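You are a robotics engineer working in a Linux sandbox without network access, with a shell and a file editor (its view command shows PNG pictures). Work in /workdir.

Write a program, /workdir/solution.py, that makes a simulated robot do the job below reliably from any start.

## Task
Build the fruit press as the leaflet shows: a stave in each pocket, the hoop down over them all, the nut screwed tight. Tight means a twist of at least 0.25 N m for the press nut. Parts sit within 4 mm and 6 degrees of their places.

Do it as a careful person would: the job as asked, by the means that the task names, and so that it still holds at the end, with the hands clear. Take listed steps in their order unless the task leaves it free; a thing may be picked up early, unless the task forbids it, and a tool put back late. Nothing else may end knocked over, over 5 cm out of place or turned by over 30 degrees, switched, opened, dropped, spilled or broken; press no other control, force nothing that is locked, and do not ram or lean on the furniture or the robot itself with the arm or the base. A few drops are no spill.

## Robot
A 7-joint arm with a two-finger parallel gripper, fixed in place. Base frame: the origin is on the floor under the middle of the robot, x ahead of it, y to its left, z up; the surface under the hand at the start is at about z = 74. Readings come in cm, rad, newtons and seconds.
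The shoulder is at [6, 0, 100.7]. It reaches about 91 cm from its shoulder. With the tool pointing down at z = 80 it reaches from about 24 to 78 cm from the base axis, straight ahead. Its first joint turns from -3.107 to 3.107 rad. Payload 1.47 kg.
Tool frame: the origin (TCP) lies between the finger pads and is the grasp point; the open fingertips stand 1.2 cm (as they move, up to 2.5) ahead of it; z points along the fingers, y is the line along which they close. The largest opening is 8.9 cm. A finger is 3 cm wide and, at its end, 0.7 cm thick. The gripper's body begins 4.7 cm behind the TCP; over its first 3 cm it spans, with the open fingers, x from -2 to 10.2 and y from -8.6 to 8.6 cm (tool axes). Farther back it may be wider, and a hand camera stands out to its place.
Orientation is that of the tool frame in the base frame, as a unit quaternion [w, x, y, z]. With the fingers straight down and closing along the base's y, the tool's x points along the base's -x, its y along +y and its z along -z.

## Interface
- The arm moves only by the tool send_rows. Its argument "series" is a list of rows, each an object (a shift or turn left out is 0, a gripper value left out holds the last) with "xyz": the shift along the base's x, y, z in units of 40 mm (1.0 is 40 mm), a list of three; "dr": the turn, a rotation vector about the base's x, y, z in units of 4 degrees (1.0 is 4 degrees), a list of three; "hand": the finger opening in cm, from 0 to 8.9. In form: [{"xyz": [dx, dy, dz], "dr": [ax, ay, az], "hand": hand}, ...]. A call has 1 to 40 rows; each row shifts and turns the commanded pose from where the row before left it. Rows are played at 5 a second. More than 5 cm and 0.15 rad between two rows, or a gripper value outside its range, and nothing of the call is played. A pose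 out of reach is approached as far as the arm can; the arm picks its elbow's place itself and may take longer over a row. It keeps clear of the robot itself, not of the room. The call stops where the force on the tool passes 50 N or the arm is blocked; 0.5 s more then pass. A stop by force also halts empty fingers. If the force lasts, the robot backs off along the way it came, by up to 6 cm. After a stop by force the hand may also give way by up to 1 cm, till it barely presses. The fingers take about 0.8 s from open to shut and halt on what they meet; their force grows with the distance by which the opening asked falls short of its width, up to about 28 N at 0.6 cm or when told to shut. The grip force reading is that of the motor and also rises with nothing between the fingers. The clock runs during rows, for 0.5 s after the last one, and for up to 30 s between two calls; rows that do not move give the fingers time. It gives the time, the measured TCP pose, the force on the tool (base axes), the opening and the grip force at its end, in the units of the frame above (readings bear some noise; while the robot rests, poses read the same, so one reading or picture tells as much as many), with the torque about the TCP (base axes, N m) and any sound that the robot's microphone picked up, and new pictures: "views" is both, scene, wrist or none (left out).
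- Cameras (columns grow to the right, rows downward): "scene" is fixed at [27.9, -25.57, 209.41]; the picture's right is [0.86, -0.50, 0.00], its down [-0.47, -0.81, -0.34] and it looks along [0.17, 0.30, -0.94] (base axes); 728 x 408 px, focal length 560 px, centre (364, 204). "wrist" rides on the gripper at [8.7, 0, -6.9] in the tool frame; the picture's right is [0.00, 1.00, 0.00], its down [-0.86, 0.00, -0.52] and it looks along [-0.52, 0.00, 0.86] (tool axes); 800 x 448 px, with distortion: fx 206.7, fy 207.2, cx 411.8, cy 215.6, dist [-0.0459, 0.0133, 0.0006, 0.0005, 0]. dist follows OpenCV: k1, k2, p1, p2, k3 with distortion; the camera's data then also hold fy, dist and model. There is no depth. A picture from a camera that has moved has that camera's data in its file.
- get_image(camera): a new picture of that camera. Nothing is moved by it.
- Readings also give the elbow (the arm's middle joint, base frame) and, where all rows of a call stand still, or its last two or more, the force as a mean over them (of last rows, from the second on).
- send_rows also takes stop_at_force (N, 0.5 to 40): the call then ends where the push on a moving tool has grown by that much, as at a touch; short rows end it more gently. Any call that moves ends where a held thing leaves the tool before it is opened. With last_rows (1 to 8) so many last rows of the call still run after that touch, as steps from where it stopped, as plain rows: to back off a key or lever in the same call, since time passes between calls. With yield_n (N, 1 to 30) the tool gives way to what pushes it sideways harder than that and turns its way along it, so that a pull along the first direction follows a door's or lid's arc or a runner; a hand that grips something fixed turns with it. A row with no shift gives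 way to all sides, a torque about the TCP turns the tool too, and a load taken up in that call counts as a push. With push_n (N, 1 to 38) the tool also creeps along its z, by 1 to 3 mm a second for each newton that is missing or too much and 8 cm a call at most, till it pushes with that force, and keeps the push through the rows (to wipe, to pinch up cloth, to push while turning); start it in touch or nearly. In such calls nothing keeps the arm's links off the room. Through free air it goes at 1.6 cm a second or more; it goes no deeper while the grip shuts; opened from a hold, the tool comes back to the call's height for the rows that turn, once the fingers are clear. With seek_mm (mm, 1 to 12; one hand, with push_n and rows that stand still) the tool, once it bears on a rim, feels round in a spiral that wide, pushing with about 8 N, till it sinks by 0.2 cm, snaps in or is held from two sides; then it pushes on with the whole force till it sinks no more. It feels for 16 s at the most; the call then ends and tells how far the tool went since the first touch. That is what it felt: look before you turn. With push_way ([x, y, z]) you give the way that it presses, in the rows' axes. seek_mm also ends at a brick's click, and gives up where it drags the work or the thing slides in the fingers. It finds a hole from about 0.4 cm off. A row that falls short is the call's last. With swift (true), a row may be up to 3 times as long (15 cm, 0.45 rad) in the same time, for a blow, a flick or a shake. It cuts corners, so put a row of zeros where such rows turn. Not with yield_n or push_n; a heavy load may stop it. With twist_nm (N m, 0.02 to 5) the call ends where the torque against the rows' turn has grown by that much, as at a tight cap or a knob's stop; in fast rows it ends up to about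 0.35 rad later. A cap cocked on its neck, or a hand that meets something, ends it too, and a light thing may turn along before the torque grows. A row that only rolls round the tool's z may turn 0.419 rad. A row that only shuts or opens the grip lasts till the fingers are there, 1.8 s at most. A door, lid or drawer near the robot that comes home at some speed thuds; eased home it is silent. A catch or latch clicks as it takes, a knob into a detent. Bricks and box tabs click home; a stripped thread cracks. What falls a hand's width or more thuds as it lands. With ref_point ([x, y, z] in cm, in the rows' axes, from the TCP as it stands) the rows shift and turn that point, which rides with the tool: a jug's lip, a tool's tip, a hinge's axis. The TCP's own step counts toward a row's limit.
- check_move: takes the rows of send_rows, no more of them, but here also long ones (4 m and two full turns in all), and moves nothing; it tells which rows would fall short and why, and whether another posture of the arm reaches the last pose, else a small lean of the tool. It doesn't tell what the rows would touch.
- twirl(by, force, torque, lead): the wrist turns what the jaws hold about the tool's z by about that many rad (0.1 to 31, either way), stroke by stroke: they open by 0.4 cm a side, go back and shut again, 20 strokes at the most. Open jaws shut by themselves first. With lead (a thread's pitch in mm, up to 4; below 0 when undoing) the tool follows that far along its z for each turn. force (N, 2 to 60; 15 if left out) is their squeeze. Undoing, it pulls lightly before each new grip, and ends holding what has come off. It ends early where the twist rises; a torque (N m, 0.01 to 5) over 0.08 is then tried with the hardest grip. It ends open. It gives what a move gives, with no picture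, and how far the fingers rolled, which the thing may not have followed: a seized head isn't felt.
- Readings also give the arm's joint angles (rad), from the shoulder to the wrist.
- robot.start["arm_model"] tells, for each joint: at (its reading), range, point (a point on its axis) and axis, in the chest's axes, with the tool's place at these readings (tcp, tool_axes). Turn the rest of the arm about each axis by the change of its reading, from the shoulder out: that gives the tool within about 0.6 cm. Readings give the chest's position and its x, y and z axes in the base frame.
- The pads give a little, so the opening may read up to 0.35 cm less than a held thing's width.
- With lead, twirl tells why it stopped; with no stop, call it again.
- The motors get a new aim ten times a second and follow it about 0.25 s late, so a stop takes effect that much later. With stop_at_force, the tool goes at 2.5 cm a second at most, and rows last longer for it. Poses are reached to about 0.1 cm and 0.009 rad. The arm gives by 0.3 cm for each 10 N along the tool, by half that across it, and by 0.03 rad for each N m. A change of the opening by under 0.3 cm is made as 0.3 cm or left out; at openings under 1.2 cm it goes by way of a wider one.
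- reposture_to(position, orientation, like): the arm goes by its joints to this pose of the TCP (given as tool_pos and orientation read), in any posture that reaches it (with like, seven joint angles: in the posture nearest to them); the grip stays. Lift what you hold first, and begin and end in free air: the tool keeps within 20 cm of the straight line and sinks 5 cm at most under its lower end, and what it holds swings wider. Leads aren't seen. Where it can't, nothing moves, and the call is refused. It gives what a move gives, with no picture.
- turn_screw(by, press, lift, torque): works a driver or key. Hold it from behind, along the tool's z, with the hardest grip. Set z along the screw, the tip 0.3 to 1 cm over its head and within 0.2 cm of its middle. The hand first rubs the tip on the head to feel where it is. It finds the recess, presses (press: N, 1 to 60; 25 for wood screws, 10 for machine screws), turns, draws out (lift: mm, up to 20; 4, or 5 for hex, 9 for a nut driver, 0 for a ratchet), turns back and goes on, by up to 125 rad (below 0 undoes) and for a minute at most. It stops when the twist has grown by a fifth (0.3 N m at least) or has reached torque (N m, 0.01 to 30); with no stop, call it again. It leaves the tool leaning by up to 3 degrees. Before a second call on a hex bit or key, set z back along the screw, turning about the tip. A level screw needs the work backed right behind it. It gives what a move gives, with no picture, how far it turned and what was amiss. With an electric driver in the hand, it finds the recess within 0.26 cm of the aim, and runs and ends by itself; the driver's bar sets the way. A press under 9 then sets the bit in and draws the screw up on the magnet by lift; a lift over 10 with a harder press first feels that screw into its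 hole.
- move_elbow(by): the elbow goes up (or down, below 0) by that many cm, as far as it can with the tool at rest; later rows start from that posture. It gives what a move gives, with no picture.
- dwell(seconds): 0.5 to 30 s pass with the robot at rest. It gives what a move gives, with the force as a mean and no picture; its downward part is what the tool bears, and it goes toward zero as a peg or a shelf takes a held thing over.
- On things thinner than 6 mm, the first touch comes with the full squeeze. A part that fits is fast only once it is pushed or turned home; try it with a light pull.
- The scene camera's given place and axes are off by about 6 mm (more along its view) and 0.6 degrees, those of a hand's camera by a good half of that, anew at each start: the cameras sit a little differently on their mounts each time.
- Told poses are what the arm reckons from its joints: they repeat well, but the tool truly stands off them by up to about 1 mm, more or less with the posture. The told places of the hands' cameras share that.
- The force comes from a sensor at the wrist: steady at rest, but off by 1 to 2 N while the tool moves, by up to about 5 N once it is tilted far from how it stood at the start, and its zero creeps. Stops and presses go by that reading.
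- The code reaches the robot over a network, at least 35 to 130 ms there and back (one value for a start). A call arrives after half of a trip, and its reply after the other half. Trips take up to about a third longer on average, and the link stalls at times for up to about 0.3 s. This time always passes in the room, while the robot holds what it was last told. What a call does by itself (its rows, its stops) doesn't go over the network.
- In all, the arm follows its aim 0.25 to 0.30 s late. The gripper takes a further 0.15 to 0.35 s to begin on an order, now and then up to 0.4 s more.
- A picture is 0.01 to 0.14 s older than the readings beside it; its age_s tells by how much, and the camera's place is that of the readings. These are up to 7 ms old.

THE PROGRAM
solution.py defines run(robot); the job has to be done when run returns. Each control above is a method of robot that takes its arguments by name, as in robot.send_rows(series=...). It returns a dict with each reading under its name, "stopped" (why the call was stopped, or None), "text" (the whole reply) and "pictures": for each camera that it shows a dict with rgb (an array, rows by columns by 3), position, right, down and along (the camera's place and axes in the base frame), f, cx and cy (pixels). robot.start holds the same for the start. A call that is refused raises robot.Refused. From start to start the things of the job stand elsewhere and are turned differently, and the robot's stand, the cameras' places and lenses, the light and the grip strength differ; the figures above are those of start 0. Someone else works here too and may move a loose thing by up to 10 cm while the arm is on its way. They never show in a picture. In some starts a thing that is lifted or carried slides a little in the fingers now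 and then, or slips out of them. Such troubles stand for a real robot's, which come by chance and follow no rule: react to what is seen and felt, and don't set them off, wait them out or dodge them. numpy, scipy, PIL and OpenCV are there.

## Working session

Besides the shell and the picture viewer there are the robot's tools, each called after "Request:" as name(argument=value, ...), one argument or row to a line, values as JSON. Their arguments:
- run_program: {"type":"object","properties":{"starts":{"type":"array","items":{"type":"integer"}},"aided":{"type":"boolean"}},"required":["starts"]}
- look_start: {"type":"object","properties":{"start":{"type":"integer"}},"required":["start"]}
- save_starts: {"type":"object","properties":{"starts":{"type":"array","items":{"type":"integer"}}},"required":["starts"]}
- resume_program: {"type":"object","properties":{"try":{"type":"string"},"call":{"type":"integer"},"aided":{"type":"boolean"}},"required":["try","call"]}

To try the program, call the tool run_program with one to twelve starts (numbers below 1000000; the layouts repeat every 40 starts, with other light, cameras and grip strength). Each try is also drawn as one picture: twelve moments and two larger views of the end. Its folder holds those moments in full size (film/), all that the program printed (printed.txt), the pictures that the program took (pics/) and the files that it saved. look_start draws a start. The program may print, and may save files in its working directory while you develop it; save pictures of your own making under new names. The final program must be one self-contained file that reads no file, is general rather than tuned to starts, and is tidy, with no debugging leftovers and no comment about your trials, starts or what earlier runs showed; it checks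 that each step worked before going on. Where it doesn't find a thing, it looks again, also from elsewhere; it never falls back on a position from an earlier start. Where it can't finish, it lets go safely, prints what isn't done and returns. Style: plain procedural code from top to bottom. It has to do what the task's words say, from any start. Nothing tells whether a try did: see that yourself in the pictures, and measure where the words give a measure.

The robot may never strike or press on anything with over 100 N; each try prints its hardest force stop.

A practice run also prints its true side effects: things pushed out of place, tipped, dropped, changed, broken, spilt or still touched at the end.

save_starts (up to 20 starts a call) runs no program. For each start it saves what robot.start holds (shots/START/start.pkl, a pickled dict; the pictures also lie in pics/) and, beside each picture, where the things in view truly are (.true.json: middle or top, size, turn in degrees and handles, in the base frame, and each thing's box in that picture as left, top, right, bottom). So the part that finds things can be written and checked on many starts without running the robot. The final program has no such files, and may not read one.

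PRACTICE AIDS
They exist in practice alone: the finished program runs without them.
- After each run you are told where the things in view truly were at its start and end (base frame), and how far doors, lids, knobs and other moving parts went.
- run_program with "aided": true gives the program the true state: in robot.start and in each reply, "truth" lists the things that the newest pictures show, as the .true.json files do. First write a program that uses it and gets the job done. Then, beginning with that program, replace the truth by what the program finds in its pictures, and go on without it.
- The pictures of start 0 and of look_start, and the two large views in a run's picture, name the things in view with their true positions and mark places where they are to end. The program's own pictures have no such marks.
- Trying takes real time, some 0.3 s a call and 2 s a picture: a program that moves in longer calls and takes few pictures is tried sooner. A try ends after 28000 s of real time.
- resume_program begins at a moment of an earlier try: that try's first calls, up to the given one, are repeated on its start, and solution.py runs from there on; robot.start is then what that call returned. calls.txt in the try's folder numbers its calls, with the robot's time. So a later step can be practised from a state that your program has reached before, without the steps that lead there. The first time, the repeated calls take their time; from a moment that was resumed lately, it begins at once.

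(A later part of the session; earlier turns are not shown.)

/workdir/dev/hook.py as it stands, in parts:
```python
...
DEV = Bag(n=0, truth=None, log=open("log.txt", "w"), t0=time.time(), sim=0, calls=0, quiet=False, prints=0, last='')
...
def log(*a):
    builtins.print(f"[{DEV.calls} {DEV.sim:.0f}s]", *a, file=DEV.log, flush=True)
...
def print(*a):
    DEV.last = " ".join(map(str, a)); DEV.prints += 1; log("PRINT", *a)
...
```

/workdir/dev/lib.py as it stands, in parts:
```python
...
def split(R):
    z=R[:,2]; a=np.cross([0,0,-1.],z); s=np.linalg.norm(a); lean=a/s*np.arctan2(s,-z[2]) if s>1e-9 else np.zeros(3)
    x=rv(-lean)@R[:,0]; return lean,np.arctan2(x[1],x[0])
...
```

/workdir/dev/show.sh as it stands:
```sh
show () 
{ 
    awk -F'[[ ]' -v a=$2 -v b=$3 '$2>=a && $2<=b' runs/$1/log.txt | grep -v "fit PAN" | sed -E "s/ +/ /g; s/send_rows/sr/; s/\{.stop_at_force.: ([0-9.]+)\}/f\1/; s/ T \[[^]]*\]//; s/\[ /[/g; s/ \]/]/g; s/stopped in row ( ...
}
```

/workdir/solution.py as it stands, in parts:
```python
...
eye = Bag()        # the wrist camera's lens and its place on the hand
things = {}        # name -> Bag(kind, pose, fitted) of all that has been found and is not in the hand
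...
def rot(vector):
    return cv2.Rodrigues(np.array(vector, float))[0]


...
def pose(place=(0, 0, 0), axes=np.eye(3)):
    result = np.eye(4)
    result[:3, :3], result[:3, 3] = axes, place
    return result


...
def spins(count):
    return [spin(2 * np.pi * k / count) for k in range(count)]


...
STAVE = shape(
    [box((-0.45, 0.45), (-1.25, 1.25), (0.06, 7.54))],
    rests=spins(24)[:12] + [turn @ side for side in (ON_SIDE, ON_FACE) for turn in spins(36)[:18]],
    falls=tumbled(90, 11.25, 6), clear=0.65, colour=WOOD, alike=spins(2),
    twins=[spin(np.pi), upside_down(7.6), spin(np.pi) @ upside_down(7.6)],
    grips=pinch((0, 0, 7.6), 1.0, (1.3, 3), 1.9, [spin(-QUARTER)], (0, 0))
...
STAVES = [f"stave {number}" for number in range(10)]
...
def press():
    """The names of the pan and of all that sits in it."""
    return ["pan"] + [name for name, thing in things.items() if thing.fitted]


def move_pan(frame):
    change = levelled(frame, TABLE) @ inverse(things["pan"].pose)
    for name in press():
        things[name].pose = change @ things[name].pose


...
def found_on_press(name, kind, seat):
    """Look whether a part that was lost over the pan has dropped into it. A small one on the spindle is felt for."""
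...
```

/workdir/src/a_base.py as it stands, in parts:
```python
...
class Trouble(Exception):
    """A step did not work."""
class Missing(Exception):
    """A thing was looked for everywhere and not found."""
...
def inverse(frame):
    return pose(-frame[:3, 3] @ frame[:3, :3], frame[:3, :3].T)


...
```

View /tmp/m.png

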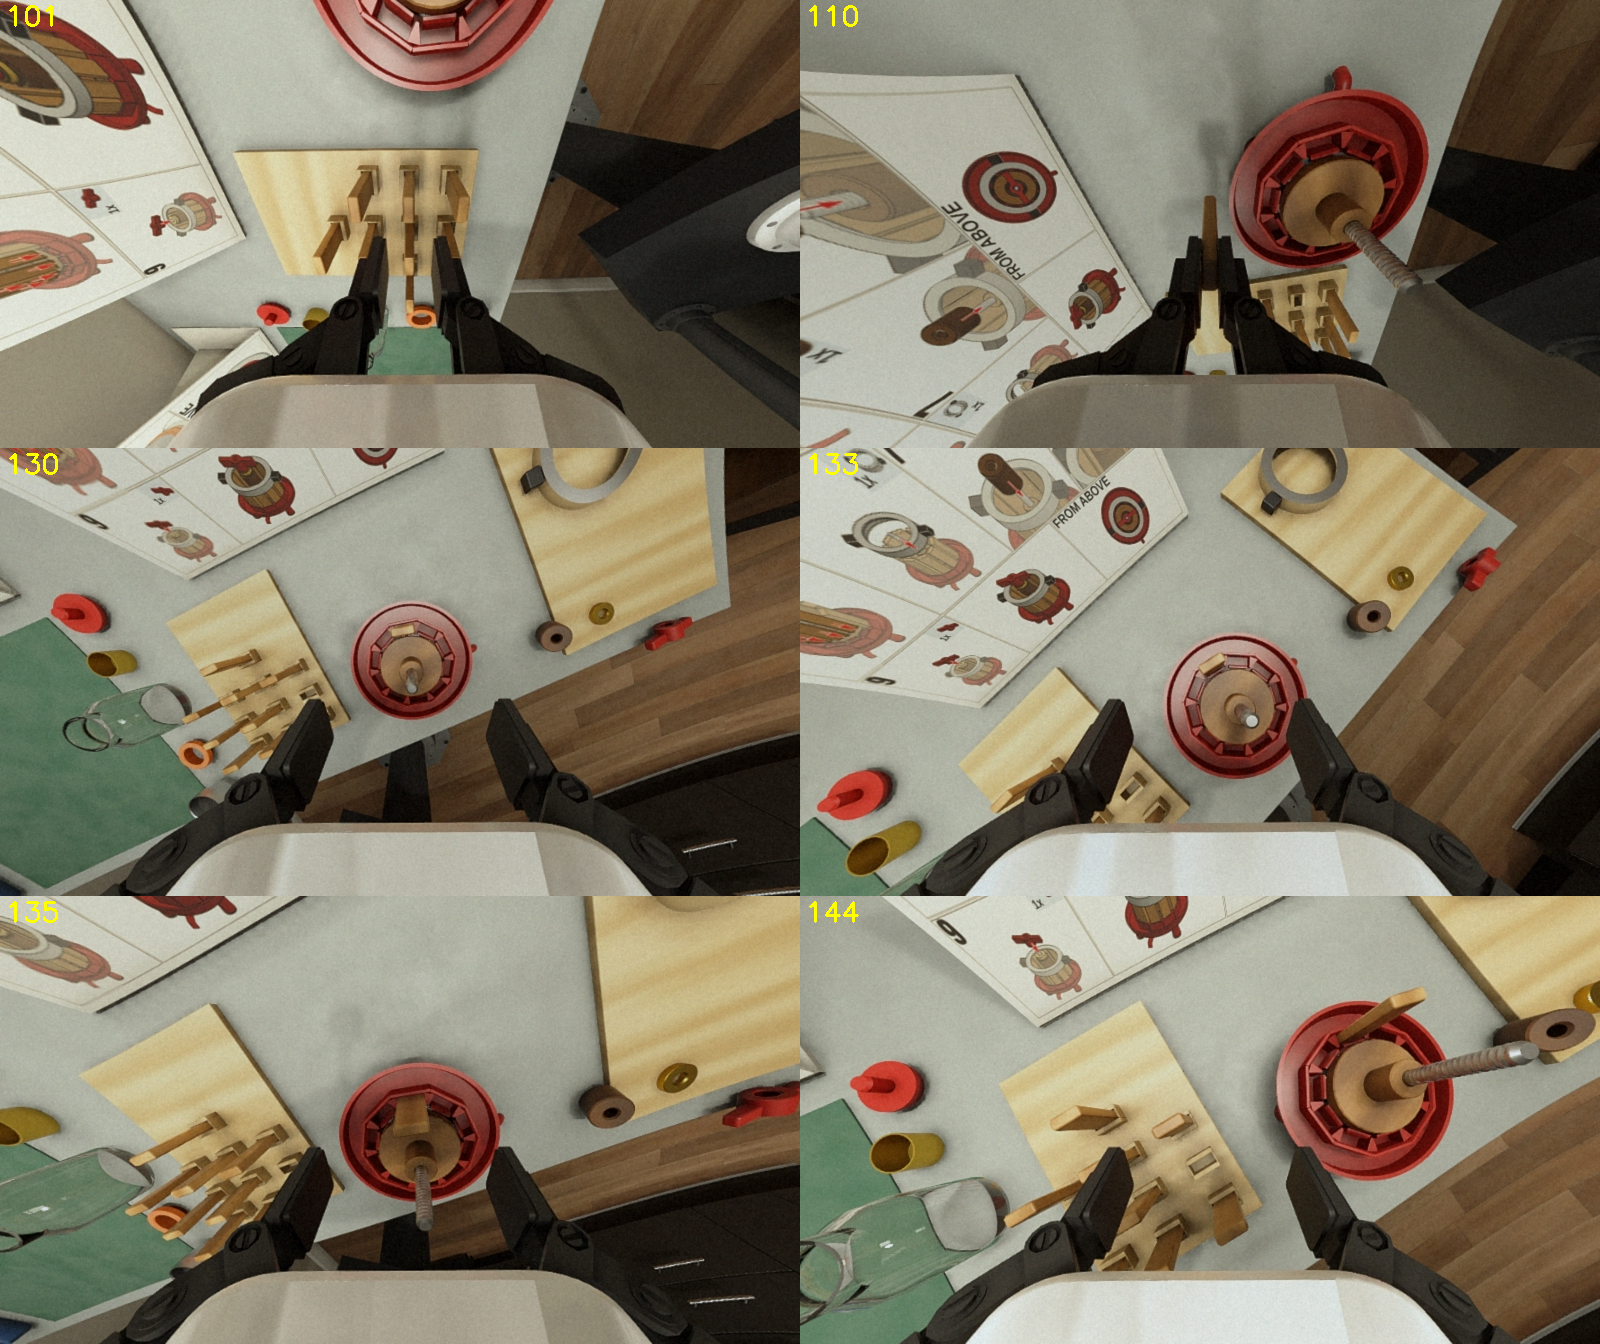

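```bash
cd /workdir && sed -n 1,110p solution.py; cat > /tmp/blow.py <<'E'
exec(open('/workdir/solution.py').read())
things['pan']=Bag(pose=pose((58,18,74),rot((0,0,0.54))),fitted=False)
rng=np.random.default_rng(0)
for i in range(70):
    move_pan(things['pan'].pose@pose(rng.normal(0,.02,3),rot((0,0,rng.normal(0,.002)))))
    R=things['pan'].pose[:3,:3]
    if i%8==0: print(i,np.abs(R.T@R-np.eye(3)).max())
E
python3 /tmp/blow.py
```

```text
"""Build the fruit press: strainer, plate, ten staves, hoop, spacer, washer, wing nut.

Lengths are in cm. A pose is a 4 x 4 matrix in the base frame. Every part is described
by a few rings and boxes, which serve to find its edges in the wrist camera's pictures
and to keep the hand clear of it.
"""
from contextlib import suppress
from functools import lru_cache
from itertools import combinations, islice, product
from types import SimpleNamespace as Bag

import cv2
import numpy as np
from scipy.optimize import least_squares
from scipy.spatial.transform import Rotation

TABLE = 74.0
BOARD = 75.0
SOCKET_TOP = 76.5
UP = np.array([0.0, 0.0, 1.0])

arm = Bag()        # the robot, its last reading, its commanded pose and what it holds
eye = Bag()        # the wrist camera's lens and its place on the hand
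things = {}        # name -> Bag(kind, pose, fitted) of all that has been found and is not in the hand


class Trouble(Exception):
    """A step did not work."""


class Missing(Exception):
    """A thing was looked for everywhere and not found."""


# ---------------------------------------------------------------- geometry

def rot(vector):
    return cv2.Rodrigues(np.array(vector, float))[0]


def turn_of(matrix):
    return Rotation.from_matrix(matrix[:3, :3]).as_rotvec()


def pose(place=(0, 0, 0), axes=np.eye(3)):
    result = np.eye(4)
    result[:3, :3], result[:3, 3] = axes, place
    return result


def spin(angle):
    return pose(axes=rot(UP * angle))


def inverse(frame):
    return pose(-frame[:3, 3] @ frame[:3, :3], frame[:3, :3].T)


def apply(frame, points):
    return points @ frame[:3, :3].T + frame[:3, 3]


def shifted(frame, shift):
    return pose(frame[:3, 3] + shift, frame[:3, :3])


def heading(angle):
    return np.array([np.cos(angle), np.sin(angle), 0.0])


def azimuth(vector):
    return np.arctan2(vector[1], vector[0])


def wrap(angle):
    return (angle + np.pi) % (2 * np.pi) - np.pi


def apart(one, other):
    return np.linalg.norm(one[:3, 3] - other[:3, 3])


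def tilt_of(frame):
    return np.arccos(np.clip(frame[2, 2], -1, 1))


def levelled(frame, height):
    """The pose stood upright at a height."""
    return pose((*frame[:2, 3], height), rot(UP * azimuth(frame[:3, 0])))


def cells(points):
    """Where points fall on a map of heights."""
    index = np.clip(points[..., :2] * 4 + 440, 0, 879).astype(int)
    return index[..., 0], index[..., 1]


def ring(inner, outer, low, high):
    return Bag(round=True, inner=inner, outer=outer, low=low, high=high)


def box(x, y, z):
    return Bag(round=False, low=np.array([x[0], y[0], z[0]], float), high=np.array([x[1], y[1], z[1]], float))


def line(start, end, step=0.3):
    """Points along a straight edge, each followed by the edge's direction."""
    start, end = np.array(start, float), np.array(end, float)
    length = np.linalg.norm(end - start)
    count = max(5, round(length / step))
0 4.440892098500626e-16
8 1.1080025785759062e-13
16 2.8361535342469324e-11
24 7.2605512713153075e-09
32 1.8587028303151953e-06
40 0.0004759413502897214
48 0.12958913190655919
56 84709703215540.27
64 nan<string>:1334: RuntimeWarning: overflow encountered in matmul
/tmp/blow.py:5: RuntimeWarning: invalid value encountered in matmul
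  move_pan(things['pan'].pose@pose(rng.normal(0,.02,3),rot((0,0,rng.normal(0,.002)))))
<string>:56: RuntimeWarning: invalid value encountered in matmul
<string>:1332: RuntimeWarning: invalid value encountered in matmul
```

```bash
cd /workdir && sed -n 640,835p solution.py
```

```text
        axes = rot(lean + share * (last_lean - lean)) @ attitude(bearing(first) + roll + share * swing)
        poses.append(pose(place, axes))
    return poses


def play(poses, hand=None, **options):
    """Send the tool through the poses. True where a stop that was asked for ended the move."""
    rows = [{"xyz": ((other[:3, 3] - one[:3, 3]) / 4).tolist(),
             "dr": (np.degrees(turn_of(other @ inverse(one))) / 4).tolist()}
            for one, other in zip([arm.aim] + poses, poses)]
    if hand is not None:
        rows[0]["hand"] = float(hand)
    for first in range(0, len(rows), 40):
        call("send_rows", series=rows[first:first + 40], **options)
        last = poses[first:first + 40][-1]
        astray = apart(arm.tool, last) > 1.0
        if arm.stopped or astray:
            break
    if arm.stopped or "push_n" in options:
        arm.aim, arm.readings = arm.tool, 0
    elif np.linalg.norm(arm.force) < 6:
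        # The commanded pose is not told, so it is estimated as a running mean of the readings.
        arm.readings = 1 if apart(arm.tool, last) > 0.4 else min(arm.readings + 1, 4)
        arm.aim = pose(last[:3, 3] + (arm.tool - last)[:3, 3] / arm.readings,
                       rot(turn_of(arm.tool @ inverse(last)) / arm.readings) @ last[:3, :3])
    else:
        arm.aim = last
    if arm.held and (arm.opening < arm.held.width - 0.6 or "left the tool" in (arm.stopped or "")):
        arm.held = None
        raise Trouble("it slipped out of the fingers")
    if not options and (arm.stopped or astray):
        raise Trouble(arm.stopped or "the arm fell short")
    return bool(arm.stopped)


def go(*goals, step=2.5, hand=None):
    """Go straight from goal to goal."""
    poses = [arm.aim]
    for goal in goals:
        poses += between(poses[-1], goal, step) + [goal]
    play(poses[1:] + poses[-1:], hand)


def feel(goal, force=5, step=0.25):
    """Go slowly toward a goal. True where something is touched on the way."""
    return play(between(arm.aim, goal, step) + [goal], stop_at_force=force)


def settle(goal, point=np.zeros(3), within=0.07):
    """Correct the pose until a point of the tool frame is where the goal wants it."""
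    for _ in range(3):
        if np.linalg.norm(apply(arm.tool, point) - apply(goal, point)) < within:
            return
        go(goal)


def set_hand(opening):
    play([arm.aim], opening)


def terrain(margin=0.0, without=()):
    """A map of the heights of all known things, in quarter centimetres, widened by a margin."""
    heights = np.full((880, 880), TABLE, np.float32)
    for name, thing in things.items():
        if name not in without:
            points = apply(thing.pose, thing.kind.skin)
            np.maximum.at(heights, cells(points), points[:, 2].astype(np.float32))
    size = 2 * round(4 * margin) + 1
    return cv2.dilate(heights, cv2.getStructuringElement(cv2.MORPH_ELLIPSE, (size, size)))


def dip(heights, frame, points):
    """How far the points of a frame dip below the heights."""
    points = apply(frame, points)
    return (heights[cells(points)] - points[:, 2]).max()


@lru_cache(maxsize=20)
def hand_skin(*openings):
    """Points all over the hand at these openings."""
    return np.vstack([skin_of(hand_solids(opening), 0.5) for opening in openings] + [skin_of(BODY, 1.0)])


def laden_skin(*openings):
    """Points all over the hand and over what it holds."""
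    return np.vstack([hand_skin(*openings)] + ([apply(arm.held.pose, arm.held.kind.skin[::3])] if arm.held else []))


def tool_at(joints):
    """The tool's pose at these joint angles."""
    model, frame = arm.model, arm.chest
    for angle, at, point, axis in zip(joints, model["at"], model["point"], model["axis"]):
        frame = frame @ pose(point, rot(np.multiply(axis, angle - at))) @ pose(np.negative(point))
    return frame @ pose(model["tcp"], np.transpose(model["tool_axes"]))


def plain_posture(tool):
    """The joint angles for a pose with the elbow up and the arm as nearly in one plane as it can be."""
    def error(joints):
        there = tool_at(joints)
        return np.r_[(there - tool)[:3, 3] / 30, turn_of(there @ inverse(tool)), 0.03 * joints[2], 0.01 * joints[4]]

    guess, limits = [bearing(tool[:3, 3]), 0, 0, 2, 0, 1.2, -lean_and_roll(tool)[1]], np.transpose(arm.model["range"])
    return least_squares(error, np.clip(guess, *limits), bounds=limits).x


def reposture(tool):
    """Go by the joints to a pose, in the plain posture."""
    x, y, z, w = Rotation.from_matrix(tool[:3, :3]).as_quat().tolist()
    call("reposture_to", position=tool[:3, 3].tolist(), orientation=[w, x, y, z], like=plain_posture(tool).tolist())
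    arm.aim, arm.readings = arm.tool, 1


def untwist():
    """Take out the twist that the arm gathers on its way, before a joint runs into its stop.

    For a change of posture the hand rises clear of things, and until the elbow is no longer tightly folded.
    """
    if abs(arm.joints[2]) > 0.5:
        call("move_elbow", by=10)
        arm.aim, arm.readings = arm.tool, 1
    if abs(arm.joints[2]) > (1.2 if arm.held else 0.7) or (abs(arm.joints[4]) > 2 and not arm.held):
        roomy = shifted(arm.aim, UP * max(0, dip(terrain(5), arm.aim, laden_skin(arm.opening)) + 5.5))
        while stretch_of(roomy) < 28:
            roomy = shifted(roomy, UP)
        feel(roomy, 10, 0.5)
        reposture(arm.aim)


def travel(*goals, hand=None):
    """Go by way of the goals, rising over what is known to be in the way. A part is carried low."""
    with suppress(Trouble):
        untwist()
    poses = [arm.aim]
    for goal in goals:
        wide = abs(bearing(goal[:3, 3]) - bearing(poses[-1][:3, 3])) > (1.6 if arm.held else 0.8)
        poses += between(poses[-1], goal, 2.0 if arm.held else 3.0, arc=wide)
    points = laden_skin(arm.opening, hand or arm.opening)
    heights = terrain(1.5)
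    heights = heights + 0.9 if arm.held else np.maximum(heights + 2.5, TABLE + 9)
    given = np.array([each[2, 3] for each in poses])
    levels = given + [dip(heights, each, points) for each in poses]
    levels = np.maximum(levels, np.maximum(np.r_[levels[1:], 0], np.r_[0, levels[:-1]]))
    kept = [0, -1] if arm.held else slice(None)
    levels[kept] = np.maximum(levels, given)[kept]
    index = np.arange(len(poses))
    levels = (levels - 2.5 * abs(index[:, None] - index)).max(1)
    raised = [shifted(each, UP * lift) for each, lift in zip(poses, levels - given)]
    rise = between(arm.aim, raised[0], 2.0) + raised[:1]
    if hand is not None:
        play(rise)
        rise = raised[:1]
    play(rise + raised + between(raised[-1], poses[-1], 2.0) + poses[-1:] * 2, hand)


def snap():
    view = make_view(arm.robot.get_image(camera="wrist")["pictures"]["wrist"]["rgb"], arm.tool, arm.opening)
    view.held = arm.held
    return view


def viewpoint(target, distance, turn, pitch):
    """The tool's pose for a picture of a place.

    The camera's side is turned from the arm's bearing; the tool leans as far as it must.
    """
    outward, heights, points = heading(bearing(target)), terrain(1.5), laden_skin(8.9)
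    for lean in sorted(np.arange(-0.9, 1.2, 0.06), key=abs):
        axes = rot(np.cross(outward, UP) * lean) @ attitude(azimuth(outward) + turn, pitch)
        tool = pose(target - axes @ apply(eye.mount, UP * distance), axes)
        tool = shifted(tool, UP * max(0, dip(heights, tool, points) + 2.5))
        if strain(tool[None])[0] < np.inf:
            return tool
    raise Trouble("a place is out of sight")


def look(target, distance, turn=0.0, pitch=0.0):
    """Move the wrist camera to face a place and take a picture."""
    travel(viewpoint(target, distance, turn, pitch), hand=8.9 if arm.opening < 8 and not arm.held else None)
    return snap()


# ---------------------------------------------------------------- finding things

LEVEL = (0.5, 0.5, 0.01, 0.001, 0.001, 0.1)      # doubt about a thing that stands flat
PROPPED = (0.5, 0.5, 0.01, 0.005, 0.005, 0.1)    # doubt about a thing that leans at a known height
LOOSE = (0.5, 0.5, 0.5, 0.3, 0.3, 0.3)           # doubt about a thing that may lie any way


def middle_of(kind, frame):
    return apply(frame, kind.middle)


def around(frame, without=None):
    """The known things that might hide something at this pose."""
    return [thing for name, thing in things.items()
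```

```bash
cd /workdir && cp -r src /tmp/src_031 && cat dev/ed.py && python3 - <<'E'
import re
p='/workdir/src/a_base.py'; s=open(p).read()
s=s.replace('''def inverse(frame):
    return pose(-frame[:3, 3] @ frame[:3, :3], frame[:3, :3].T)


''','').replace("import numpy as np\n","import numpy as np\nfrom numpy.linalg import inv as inverse\n")
open(p,'w').write(s)
E
cat src/[a-z]_*.py > solution.py; python3 /tmp/blow.py; cat > /tmp/lim.py <<'E'

_fill = fill_pocket
def fill_pocket(seat):
    if sum(n in press() for n in STAVES) >= 4: raise Trouble("enough")
    _fill(seat)
_withdraw = withdraw
def withdraw():
    _withdraw()
    if DEV.prints and DEV.prints < 50:
        DEV.prints = 50
        install_check()
def install_check():
    name = [n for n in STAVES if n not in things][0]
    k = sum(n in press() for n in STAVES)
    log("FOUND", found_on_press(name, STAVE, spins(10)[k] @ pose((5.2, 0, 3.4))))
    raise Missing("stop")
E
dev/build.sh /tmp/lim.py; grep -n "def fingertip" -A8 solution.py; grep -n "^def inspect" -A45 solution.py
```

```text
import re
def sub(f,a,b,n=1):
    s=open(f).read(); assert s.count(a)>=1,(f,a[:60]); assert n==0 or s.count(a)==n,(f,a[:60],s.count(a)); open(f,'w').write(s.replace(a,b))
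def fn(f,name,new):
    s=open(f).read(); m=re.search(r'^def %s\(.*?(?=^\S|\Z)'%name,s,re.S|re.M) if False else re.search(r'^def %s\(.*?\n(?=\n\n\S|\n*\Z)'%name,s,re.S|re.M)
    assert m,(f,name); open(f,'w').write(s[:m.start()]+new.strip('\n')+'\n'+s[m.end():])
A,B,C,D,E_,F,Z=['/workdir/src/%s.py'%n for n in 'a_base b_parts c_vision d_arm e_find f_handle z_run'.split()]
0 3.3306690738754696e-16
8 4.440892098500626e-16
16 2.220446049250313e-16
24 2.220446049250313e-16
32 2.2472755611739145e-16
40 2.220446049250313e-16
48 1.645176792018944e-16
56 1.1102230246251565e-16
64 2.220446049250313e-16
196:def fingertip(opening):
197-    """How far the fingertips stand ahead of the TCP."""
198-    return np.sqrt(5.5 ** 2 - (opening / 2 - 0.894) ** 2) - 3.0
199-
200-
201-def hand_solids(opening):
202-    """Fingers, knuckles and palm in the tool frame."""
203-    tip, half = fingertip(opening), opening / 2
204-    solids = []
958:def inspect(name, kind, guess, least=0.7):
959-    """Look at a thing from close by and note its exact pose. False where it is not there."""
960-    things[name] = thing = Bag(kind=kind, pose=guess, fitted=False, views=[])
961-    middle = middle_of(kind, guess)
962-    if kind in (TRAY, RACK):
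963-        thing.views = glance(middle, 31)
964-        thing.pose, share = locate(name, kind, thing.views, guess[:3, 3], 9)
965-    else:
966-        thing.views = close_looks(name, kind, guess)
967-        thing.pose, share = locate(name, kind, thing.views, middle, 4, [guess], fallen=True)
968-    if share < least:
969-        del things[name]
970-    elif kind is HOOP:
971-        thing.pose = face_lugs(thing.pose, thing.views, QUARTER)
972-    return name in things
973-
974-
975-def find(name, kind, near, views=None, radius=14):
976-    """Look for a thing near a place, then all over the table; at first only a clear sight of it will do."""
977-    things.pop(name, None)
978-    near = np.array([*near[:2], BOARD])
979-    sweep = [afield(reach, angle, BOARD) for reach in (45, 70) for angle in np.arange(-1.5, 1.6, 0.5)]
980-    sweep = [place for place in sweep if kind in (TRAY, RACK) or inset(place) > -18]
981-    sweep.sort(key=lambda place: np.linalg.norm(place - near))
982-    for least in (0.85, 0.6):
983-        for place in [near] + sweep:
984-            fallen = least < 0.7 or np.linalg.norm(place - near) < 20
985-            views = views or glance(place, 27 if place is near else 42)
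986-            found = sightings(name, kind, views, place, radius, fallen=fallen)
987-            for (guess, share), bar in zip(found, (0.55, 0.7, 0.8)):
988-                if share > bar and inspect(name, kind, guess, least):
989-                    return
990-            views, radius = None, 20
991-    raise Missing(f"the {name} is nowhere to be seen")
992-
993-
994-def lies_on(board, place, margin=0.0):
995-    """Whether a place is over a board, or no farther from it than the margin."""
996-    slab, place = board.kind.solids[0], apply(inverse(board.pose), place)
997-    return ((slab.low - margin < place) & (place < slab.high + margin))[:2].all()
998-
999-
1000-def follow_board(board, kind):
1001-    """Note where a board is now. What stands on it has gone along."""
1002-    before = board.pose
1003-    views = glance(middle_of(kind, before), 31)
```

Request:
run_program(
  starts=[86],
  aided=true,
)

```text
start 86: the program ran to its end; ended at 303 s after 112 calls; force stops 0; side effects: none; picture: runs/032_start86/film.png
truly, at the start (base frame, cm): press pan middle [58.4, 18.3, 81.3], turned 31.0 degrees; stave middle [35.3, 38.8, 78.8], turned 44.0 degrees; stave middle [38.5, 41.9, 78.8], turned 44.0 degrees; stave middle [41.8, 45.0, 78.8], turned 44.0 degrees; stave middle [39.7, 34.2, 78.8], turned 44.0 degrees; stave middle [42.9, 37.3, 78.8], turned 44.0 degrees; stave middle [46.2, 40.4, 78.8], turned 44.0 degrees; stave middle [44.1, 29.6, 78.8], turned 44.0 degrees; stave middle [47.3, 32.7, 78.8], turned 44.0 degrees; stave middle [50.6, 35.8, 78.8], turned 44.0 degrees; stave middle [49.5, 43.5, 78.8], turned 44.0 degrees; basket hoop middle [91.6, 7.1, 75.9], turned -43.0 degrees; strainer disc middle [79.7, 1.0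, 75.7], turned -43.0 degrees; pressing plate middle [88.6, -7.3, 77.1], turned -43.0 degrees; spacer block middle [68.8, -0.1, 76.1], turned -117.0 degrees; thrust washer middle [74.6, -6.3, 75.4], turned 41.0 degrees
truly, at the end (base frame, cm): press pan middle [58.4, 18.3, 81.3], turned 31.0 degrees; stave middle [35.3, 38.8, 78.8], turned 44.0 degrees; stave middle [38.5, 41.9, 78.8], turned 44.0 degrees; stave middle [41.8, 45.0, 78.8], turned 44.0 degrees; stave middle [39.7, 34.2, 78.8], turned 44.0 degrees; stave middle [42.9, 37.3, 78.8], turned 44.0 degrees; stave middle [46.2, 40.4, 78.8], turned 44.0 degrees; stave middle [44.1, 29.6, 78.8], turned 44.0 degrees; stave middle [62.5, 21.6, 81.2], turned 31.0 degrees; stave middle [50.6, 35.8, 78.8], turned 44.0 degrees; stave middle [49.5, 43.5, 78.8], turned 44.0 degrees; basket hoop middle [91.6, 7.1, 75.9], turned -43.0 degrees; strainer disc middle [57.9, 18.9, 78.1], turned -29.0 degrees; pressing plate middle [58.0, 19.0, 80.9], turned -29.0 degrees; spacer block middle [68.8, -0.1, 76.1], turned -117.0 degrees; thrust washer middle [74.6, -6.3, 75.4], turned 41.0 degrees
Not done: stop. Still to be fitted: stave 0, stave 1, stave 2, stave 3, stave 4, stave 5, stave 6, stave 7, stave 8, stave 9, hoop, spacer, washer, nut. | prints 51 sim 303.1 calls 112 pics 28 real 261
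```

```bash
cd /workdir; . dev/show.sh; show 032_start86 94 113; echo; show 032_start86 0 12 | grep -v "  sr"; grep "fit PAN 6" runs/032_start86/log.txt
```

```text
[94 259s] sr 5 [62.3, 21.45, 87.68] F [0.3, 0.6, 0.2] w 1.01 J [0.2 0.5 0.2 1.6 -0.1 1. 1.5] 
[95 262s] sr 11 f10 [62.31, 21.48, 86.67] F [-0.1, 1.3, -0.1] w 1.01 J [0.2 0.6 0.2 1.6 -0.1 1. 1.5] 
[95 262s] STEP lower 
[96 263s] sr 6 f10 [62.28, 21.45, 85.58] F [0.3, 1.3, -0.5] w 1.01 J [0.2 0.6 0.2 1.6 -0.1 1. 1.5] 
[96 263s] STEP let_go 
[97 265s] sr 1 [62.31, 21.4, 85.58] F [0.3, 0.5, 0.2] w 1.61 J [0.2 0.6 0.2 1.6 -0.1 1. 1.5] 
[98 267s] sr 6 [62.31, 21.38, 89.42] F [0.3, 0.6, 0.0] w 1.61 J [0.2 0.5 0.2 1.6 -0.1 1.1 1.5] 
[98 267s] STEP touch stave 1
[99 268s] sr 3 [62.24, 21.49, 89.33] F [0.1, 0.6, -0.2] w 0.0 J [0.2 0.5 0.2 1.6 -0.1 1.1 1.5] 
[100 271s] sr 11 f4 [62.29, 21.49, 87.09] F [0.6, 0.4, 3.1] w 0.0 J [0.2 0.5 0.2 1.6 -0.1 1. 1.5] 
[101 272s] sr 4 [62.21, 21.5, 89.93] F [-0.1, 0.5, 0.1] w 0.0 J [0.2 0.5 0.2 1.6 -0.1 1.1 1.5] 
[101 272s] PRINT stave 1: it is not in its place
[102 274s] sr 1 [62.22, 21.5, 89.93] F [0.1, 0.4, 0.0] w 1.01 J [0.2 0.5 0.2 1.6 -0.1 1.1 1.5] 
[103 276s] sr 9 [62.21, 21.51, 95.91] F [0.5, 0.7, 0.3] w 1.01 J [0.2 0.5 0.2 1.4 -0.1 1.2 1.5] 
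[103 276s] STEP found_on_press stave 1
[104 277s] sr 2 [62.21, 21.5, 95.89] F [0.4, 0.7, 0.2] w 1.01 J [0.2 0.5 0.2 1.4 -0.1 1.2 1.5] 
[105 282s] sr 20 [58.81, 19.6, 97.74] F [0.3, 0.7, 0.2] w 8.88 J [-0. 0.1 0.4 2. -0.1 0.7 0.] 
[106 282s] pic 25
[106 282s] STEP inspect stave 1
[107 286s] sr 12 [58.09, 21.99, 92.69] F [0.0, 0.2, 0.3] w 8.88 J [0.1 0.1 0.3 2.2 -0.9 0.4 1.2] 
[108 286s] pic 26
[109 289s] sr 13 [62.01, 21.73, 89.39] F [0.2, 0.8, 0.2] w 8.88 J [-0.1 0.5 0.5 1.7 -0.3 0.9 0.2] 
[110 289s] pic 27
[110 289s] LOCATE stave 1 4 [62.56 21.65 77.17 31.05 2.02] 0.72 11s truth off 0.24 tilt 0 next [0.39, 0.32]
[110 289s] FOUND False
[110 289s] PRINT Not done: stop. Still to be fitted: stave 0, stave 1, stave 2, stave 3, stave 4, stave 5, stave 6, stave 7, stave 8, stave 9, hoop, s
[111 301s] sr 1 [62.01, 21.74, 89.4] F [0.1, 0.7, 0.4] w 8.88 J [-0.1 0.5 0.5 1.7 -0.3 0.9 0.2] 
[112 303s] sr 9 [62.04, 21.79, 95.45] F [0.3, 0.4, 0.1] w 8.88 J [-0.1 0.4 0.5 1.6 -0.2 1. 0.2] 

[1 2s] sr 6 [38.77, -5.57, 109.95] F [-0.2, -0.1, -0.1] w 8.88 J [1.2 -0.9 -0.8 2.1 -0.6 1.8 -2.7] 
[2 6s] reposture_to 0 [43.46, -6.38, 110.0] F [-0.1, 0.1, -0.1] w 8.88 J [-0.2 -0.3 -0. 2. 0. 1.5 0.] 
[3 9s] sr 14 [47.67, 0.03, 104.05] F [-0.2, -0.1, -0.3] w 8.88 J [-0. -0.7 0.1 2.8 0.1 0.3 -0.1] 
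[4 9s] pic 0
[4 9s] LOCATE pan 38 [57.92 19.45 74. -4.91 0.03] 0.99 1s truth off 0.92 tilt 0 next [0.34, 0.31]
[5 16s] sr 26 [56.84, 16.01, 91.61] F [-0.1, 0.1, -0.1] w 8.88 J [-0.3 0.3 0.6 1.9 -0.2 1. 2.3] 
[6 16s] pic 1
[7 17s] move_elbow 0 {'by': 10} [56.84, 16.0, 91.61] F [-0.3, 0.2, -0.1] w 8.88 J [-0.3 0.3 0.6 1.9 -0.2 1. 2.3] 
[8 20s] sr 14 [61.03, 11.42, 89.1] F [0.3, 0.3, -0.1] w 8.88 J [-0.6 0.6 0.8 1.7 -0. 1.1 1.4] 
[9 20s] pic 2
[10 22s] move_elbow 0 {'by': 10} [61.05, 11.33, 89.13] F [0.0, 0.3, 0.1] w 8.88 J [-0.2 0.5 0.3 1.7 0.3 1.1 1.2] 
[11 27s] sr 24 [54.17, 18.27, 91.5] F [0.1, 0.3, 0.0] w 8.88 J [-0.2 -0. 0.6 2.5 0. 0.2 -0.] 
[12 27s] pic 3
[21 45s]     fit PAN 6 [57.74 18.96 73.89 -5.22  0.23] [0.88 0.84 0.91 0.84 0.88 0.9 ]
```

```bash
cd /workdir && grep -n "SPINDLE_TOP =\|NUT_SEAT =" solution.py; cat > /tmp/tz.py <<'E'
import glob,re,numpy as np,collections
rows=collections.defaultdict(list)
for f in sorted(glob.glob('/workdir/runs/*/log.txt')):
    L=open(f).read().split('\n')
    for i,l in enumerate(L):
        m=re.search(r'STEP touch (\w+)',l)
        if m:
            for k in L[i+1:i+7]:
                mm=re.search(r"'stop_at_force': 4\} \[[^,]*, [^,]*, ([\d.]+)\] F \[[^,]*, [^,]*, ([-\d.]+)\]",k)
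                if mm: rows[m[1]].append((f.split('/')[-2],float(mm[1]),float(mm[2]),'stopped' in k)); break
for k,v in rows.items():
    z=np.array([r[1] for r in v]); print(k,len(v),np.percentile(z,[0,2,10,50,90,98,100]).round(2),'unstopped',[(r[0],r[1],r[2]) for r in v if not r[3]][:12])
E
python3 /tmp/tz.py; sed -n '/^def put_on_spindle/,/^def screw_down/p' solution.py
```

```text
1571:NUT_SEAT = TABLE + 13.0     # the height of the nut's underside when it bears on the washer
stave 242 [86.86 87.36 87.39 87.43 87.47 87.49 87.51] unstopped [('023_start50', 86.86, -0.2), ('024_start19', 86.93, -0.4), ('032_start86', 87.09, 3.1)]
spacer 23 [88.24 88.29 88.67 88.72 88.76 88.77 88.78] unstopped [('024_start10', 88.24, -0.3), ('024_start16', 88.36, 1.9)]
washer 21 [89.45 89.45 89.48 89.51 89.56 89.58 89.59] unstopped []
def put_on_spindle(seat):
    """Take a part down the spindle as far as the hand has room; from there it slides."""
    name, kind = arm.held.name, arm.held.kind
    thread_on(seat, 0.8)
    goal = things["pan"].pose @ seat
    room = dip(terrain(), tool_for(goal), hand_skin(round(arm.opening, 1), round(arm.opening + 0.9, 1)))
    lower(goal[2, 3] + max(0.05, min(room + 0.3, SPINDLE_TOP - seat[2, 3] - 1)), 7)
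    let_go(0.9, 5)
    if kind in (SPACER, WASHER):
        touch(name, kind, seat)
    else:
        see_seated(name, kind, seat)


# ---------------------------------------------------------------- screwing the nut down

NUT_SEAT = TABLE + 13.0     # the height of the nut's underside when it bears on the washer
LAST_ROLL = -1.7            # the wrist's roll at the end of a stroke
TIGHT = 0.55                # N m: the twist asked for, with a margin


def over_spindle(roll, tips):
    """The tool over the spindle with its fingertips at a height."""
    centre = things["pan"].pose[:3, 3]
    return pose((*centre[:2], tips + fingertip(3.0)), attitude(bearing(centre) + roll))


def turned(angle):
    """The commanded pose turned about the upright axis of the held nut."""
    axis = pose((arm.aim @ arm.held.pose)[:3, 3])
    return axis @ spin(angle) @ inverse(axis) @ arm.aim


def stroke(last_roll=LAST_ROLL):
    """Turn the nut until the wrist has this roll, pressing lightly. True where the twist has begun to rise."""
    sweep = last_roll - lean_and_roll(arm.aim)[1]
    angles = np.linspace(0, sweep, int(abs(sweep) / 0.14) + 2)[1:]
    return play([turned(angle) for angle in angles], push_n=5, twist_nm=0.2)


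def start_nut(seat):
    """Set the nut on the spindle's tip and give it its first turn."""
    thread_on(seat, 0.3)
    stroke()


def see_nut():
    """Let go of the nut and look from above how it stands on the spindle. None where it is not there."""
    arm.held = None
    set_hand(4.3)
    go(over_spindle(lean_and_roll(arm.aim)[1], TABLE + SPINDLE_TOP + 2.8))
    view, top = snap(), things["pan"].pose @ pose((0, 0, SPINDLE_TOP - 1))
    guesses = [shifted(top @ turn, UP * lift) for turn in spins(36)[:18] for lift in (-0.4, 0.2)]
    guess = max(guesses, key=lambda frame: agreement(NUT, frame, [view]))
    nut, mark = fit(NUT, guess, [view], (0.05, 0.05, 0.5, 0.01, 0.01, 0.2))
    return nut if mark > 0.5 * NUT.clear else None


def regrip(nut):
    """Turn the wrist back and grip the nut's hub across its wings."""
    roll = LAST_ROLL + 0.8 + (azimuth(nut[:3, 0]) - bearing(nut[:3, 3]) - LAST_ROLL - 0.8) % np.pi
    tool = over_spindle(roll, TABLE + SPINDLE_TOP - 0.8)
    go(shifted(tool, 3.6 * UP))
    if feel(tool, 6, 0.4) and apart(arm.tool, tool) > 0.5:
        raise Trouble("the fingers met its wings")
    settle(tool)
    set_hand(0)
    if abs(arm.opening - 3.0) > 0.4:
        raise Trouble("the fingers missed it")
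    in_hand = inverse(arm.tool) @ pose(nut[:3, 3], rot(UP * azimuth(tool[:3, 0])))
    arm.held = Bag(name="nut", kind=NUT, pose=in_hand, width=arm.opening)


def tighten():
    """Turn on in small steps until the wrist feels the nut's twist. False where it does not come."""
    while lean_and_roll(arm.aim)[1] > LAST_ROLL - 0.2:
        play([turned(-0.05)] * 3)
        if arm.torque[2] > TIGHT:
            return True
    return False


def screw_down():
```

```bash
cd /workdir && cat >> /tmp/tz.py <<'E'
by=collections.defaultdict(lambda: collections.defaultdict(list))
for k,v in rows.items():
    for r in v: by[r[0]][k].append(r[1])
for run,d in by.items(): print(run,{k:(min(v),max(v),len(v)) if len(v)>1 else v[0] for k,v in d.items()})
E
python3 /tmp/tz.py | tail -n +4; grep -n "STEP touch" -A6 runs/023_start50/log.txt | grep -B5 -A3 86.86 | cut -c1-170; grep -n "STEP touch spacer" -A5 runs/024_start16/log.txt | cut -c1-170
```

```text
022_start0 {'stave': (87.41, 87.45, 10), 'spacer': 88.73, 'washer': 89.51}
022_start14 {'stave': (87.39, 87.43, 10), 'spacer': 88.71, 'washer': 89.51}
022_start2 {'stave': (87.41, 87.45, 9)}
022_start33 {'stave': (87.44, 87.47, 8)}
022_start34 {'stave': (87.42, 87.44, 9)}
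022_start9 {'stave': (87.45, 87.47, 10), 'spacer': 88.75, 'washer': 89.59}
023_start41 {'stave': (87.4, 87.45, 10), 'spacer': 88.72, 'washer': 89.5}
023_start45 {'stave': (87.4, 87.44, 10), 'spacer': 88.7, 'washer': 89.51}
023_start47 {'stave': (87.41, 87.44, 10), 'spacer': 88.74, 'washer': 89.53}
023_start50 {'stave': (86.86, 87.42, 11), 'spacer': 88.68, 'washer': 89.46}
023_start51 {'stave': (87.38, 87.41, 10), 'spacer': 88.7, 'washer': 89.48}
023_start53 {'stave': (87.36, 87.4, 10), 'spacer': 88.67, 'washer': 89.45}
023_start55 {'stave': (87.44, 87.5, 10), 'spacer': 88.75, 'washer': 89.55}
023_start56 {'stave': (87.45, 87.48, 10), 'spacer': 88.78, 'washer': 89.56}
023_start57 {'stave': (87.43, 87.51, 10), 'spacer': 88.74, 'washer': 89.54}
023_start58 {'stave': (87.39, 87.43, 10), 'spacer': 88.7, 'washer': 89.49}
023_start59 {'stave': (87.44, 87.51, 10), 'spacer': 88.76, 'washer': 89.55}
023_start60 {'stave': (87.44, 87.47, 10), 'spacer': 88.76, 'washer': 89.56}
024_start10 {'stave': (87.36, 87.41, 10), 'spacer': (88.24, 88.7, 2), 'washer': 89.48}
024_start13 {'stave': (87.44, 87.47, 10), 'spacer': 88.75, 'washer': 89.55}
024_start16 {'stave': (87.41, 87.49, 10), 'spacer': 88.36}
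024_start19 {'stave': (86.93, 87.43, 11), 'spacer': 88.71, 'washer': 89.51}
024_start20 {'stave': (87.42, 87.44, 10), 'spacer': 88.73, 'washer': 89.52}
024_start5 {'stave': (87.4, 87.45, 10), 'spacer': 88.72, 'washer': 89.49}
025_start19 {'stave': (87.41, 87.44, 3)}
032_start86 {'stave': 87.09}
026_start16 {'spacer': 88.74, 'washer': 89.52}
--
1156:[451 1516s] STEP touch stave 4
1157-[452 1518s]   send_rows 4  [37.66, 31.48, 89.18] F [-0.9, -1.4, -0.3] T [0.22, -0.12, 0.0] w 0.0 J [ 1.1  0.  -0.3  2.2  0.   0.9 -0.4] 
1158-[453 1519s]   send_rows 3  [37.66, 31.48, 89.18] F [-1.0, -1.6, -0.1] T [0.24, -0.14, 0.0] w 0.0 J [ 1.1  0.  -0.3  2.2  0.   0.9 -0.4] 
1159-[454 1520s]   send_rows 3  [37.65, 31.48, 89.29] F [-0.9, -1.4, -0.6] T [0.22, -0.13, -0.01] w 0.0 J [ 1.1  0.  -0.3  2.3  0.   0.9 -0.4] 
1160-[455 1523s]   send_rows 11 {'stop_at_force': 4} [37.66, 31.5, 86.86] F [-0.8, -1.6, -0.2] T [0.25, -0.12, 0.0] w 0.0 J [ 1.1  0.1 -0.3  2.3  0.   0.8 -0.4] 
1161-[456 1524s]   send_rows 4  [37.65, 31.57, 89.95] F [-0.8, -1.5, -0.4] T [0.22, -0.12, 0.0] w 0.0 J [ 1.1  0.  -0.3  2.2  0.   0.9 -0.4] 
1162-[456 1524s] PRINT stave 4: it is not in its place
--
1364:[883 1928s] STEP touch spacer
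1365-[884 1930s]   send_rows 3  [53.08, 20.98, 92.08] F [-1.1, -0.4, 0.6] T [0.07, -0.13, 0.02] w 2.04 J [ 0.2  0.2  0.2  1.9 -0.   1.   0. ] 
1366-[885 1934s]   send_rows 17 {'stop_at_force': 4} [53.08, 21.07, 88.36] F [-0.5, 2.4, 1.9] T [0.05, -0.13, 0.05] w 2.01 J [ 0.2  0.2  0.2  2.  -0.1  0.9  0. ] 
1367-[886 1935s]   send_rows 4  [53.06, 20.92, 92.77] F [-1.2, -0.4, 0.5] T [0.06, -0.14, 0.03] w 2.04 J [ 0.2  0.2  0.2  1.9 -0.   1.   0. ] 
1368-[886 1935s] STEP find spacer
1369-[887 1936s]   send_rows 2  [53.03, 20.91, 93.44] F [-1.0, -0.5, 0.4] T [0.07, -0.12, 0.02] w 2.04 J [ 0.2  0.2  0.2  1.9 -0.   1.   0. ] 
```

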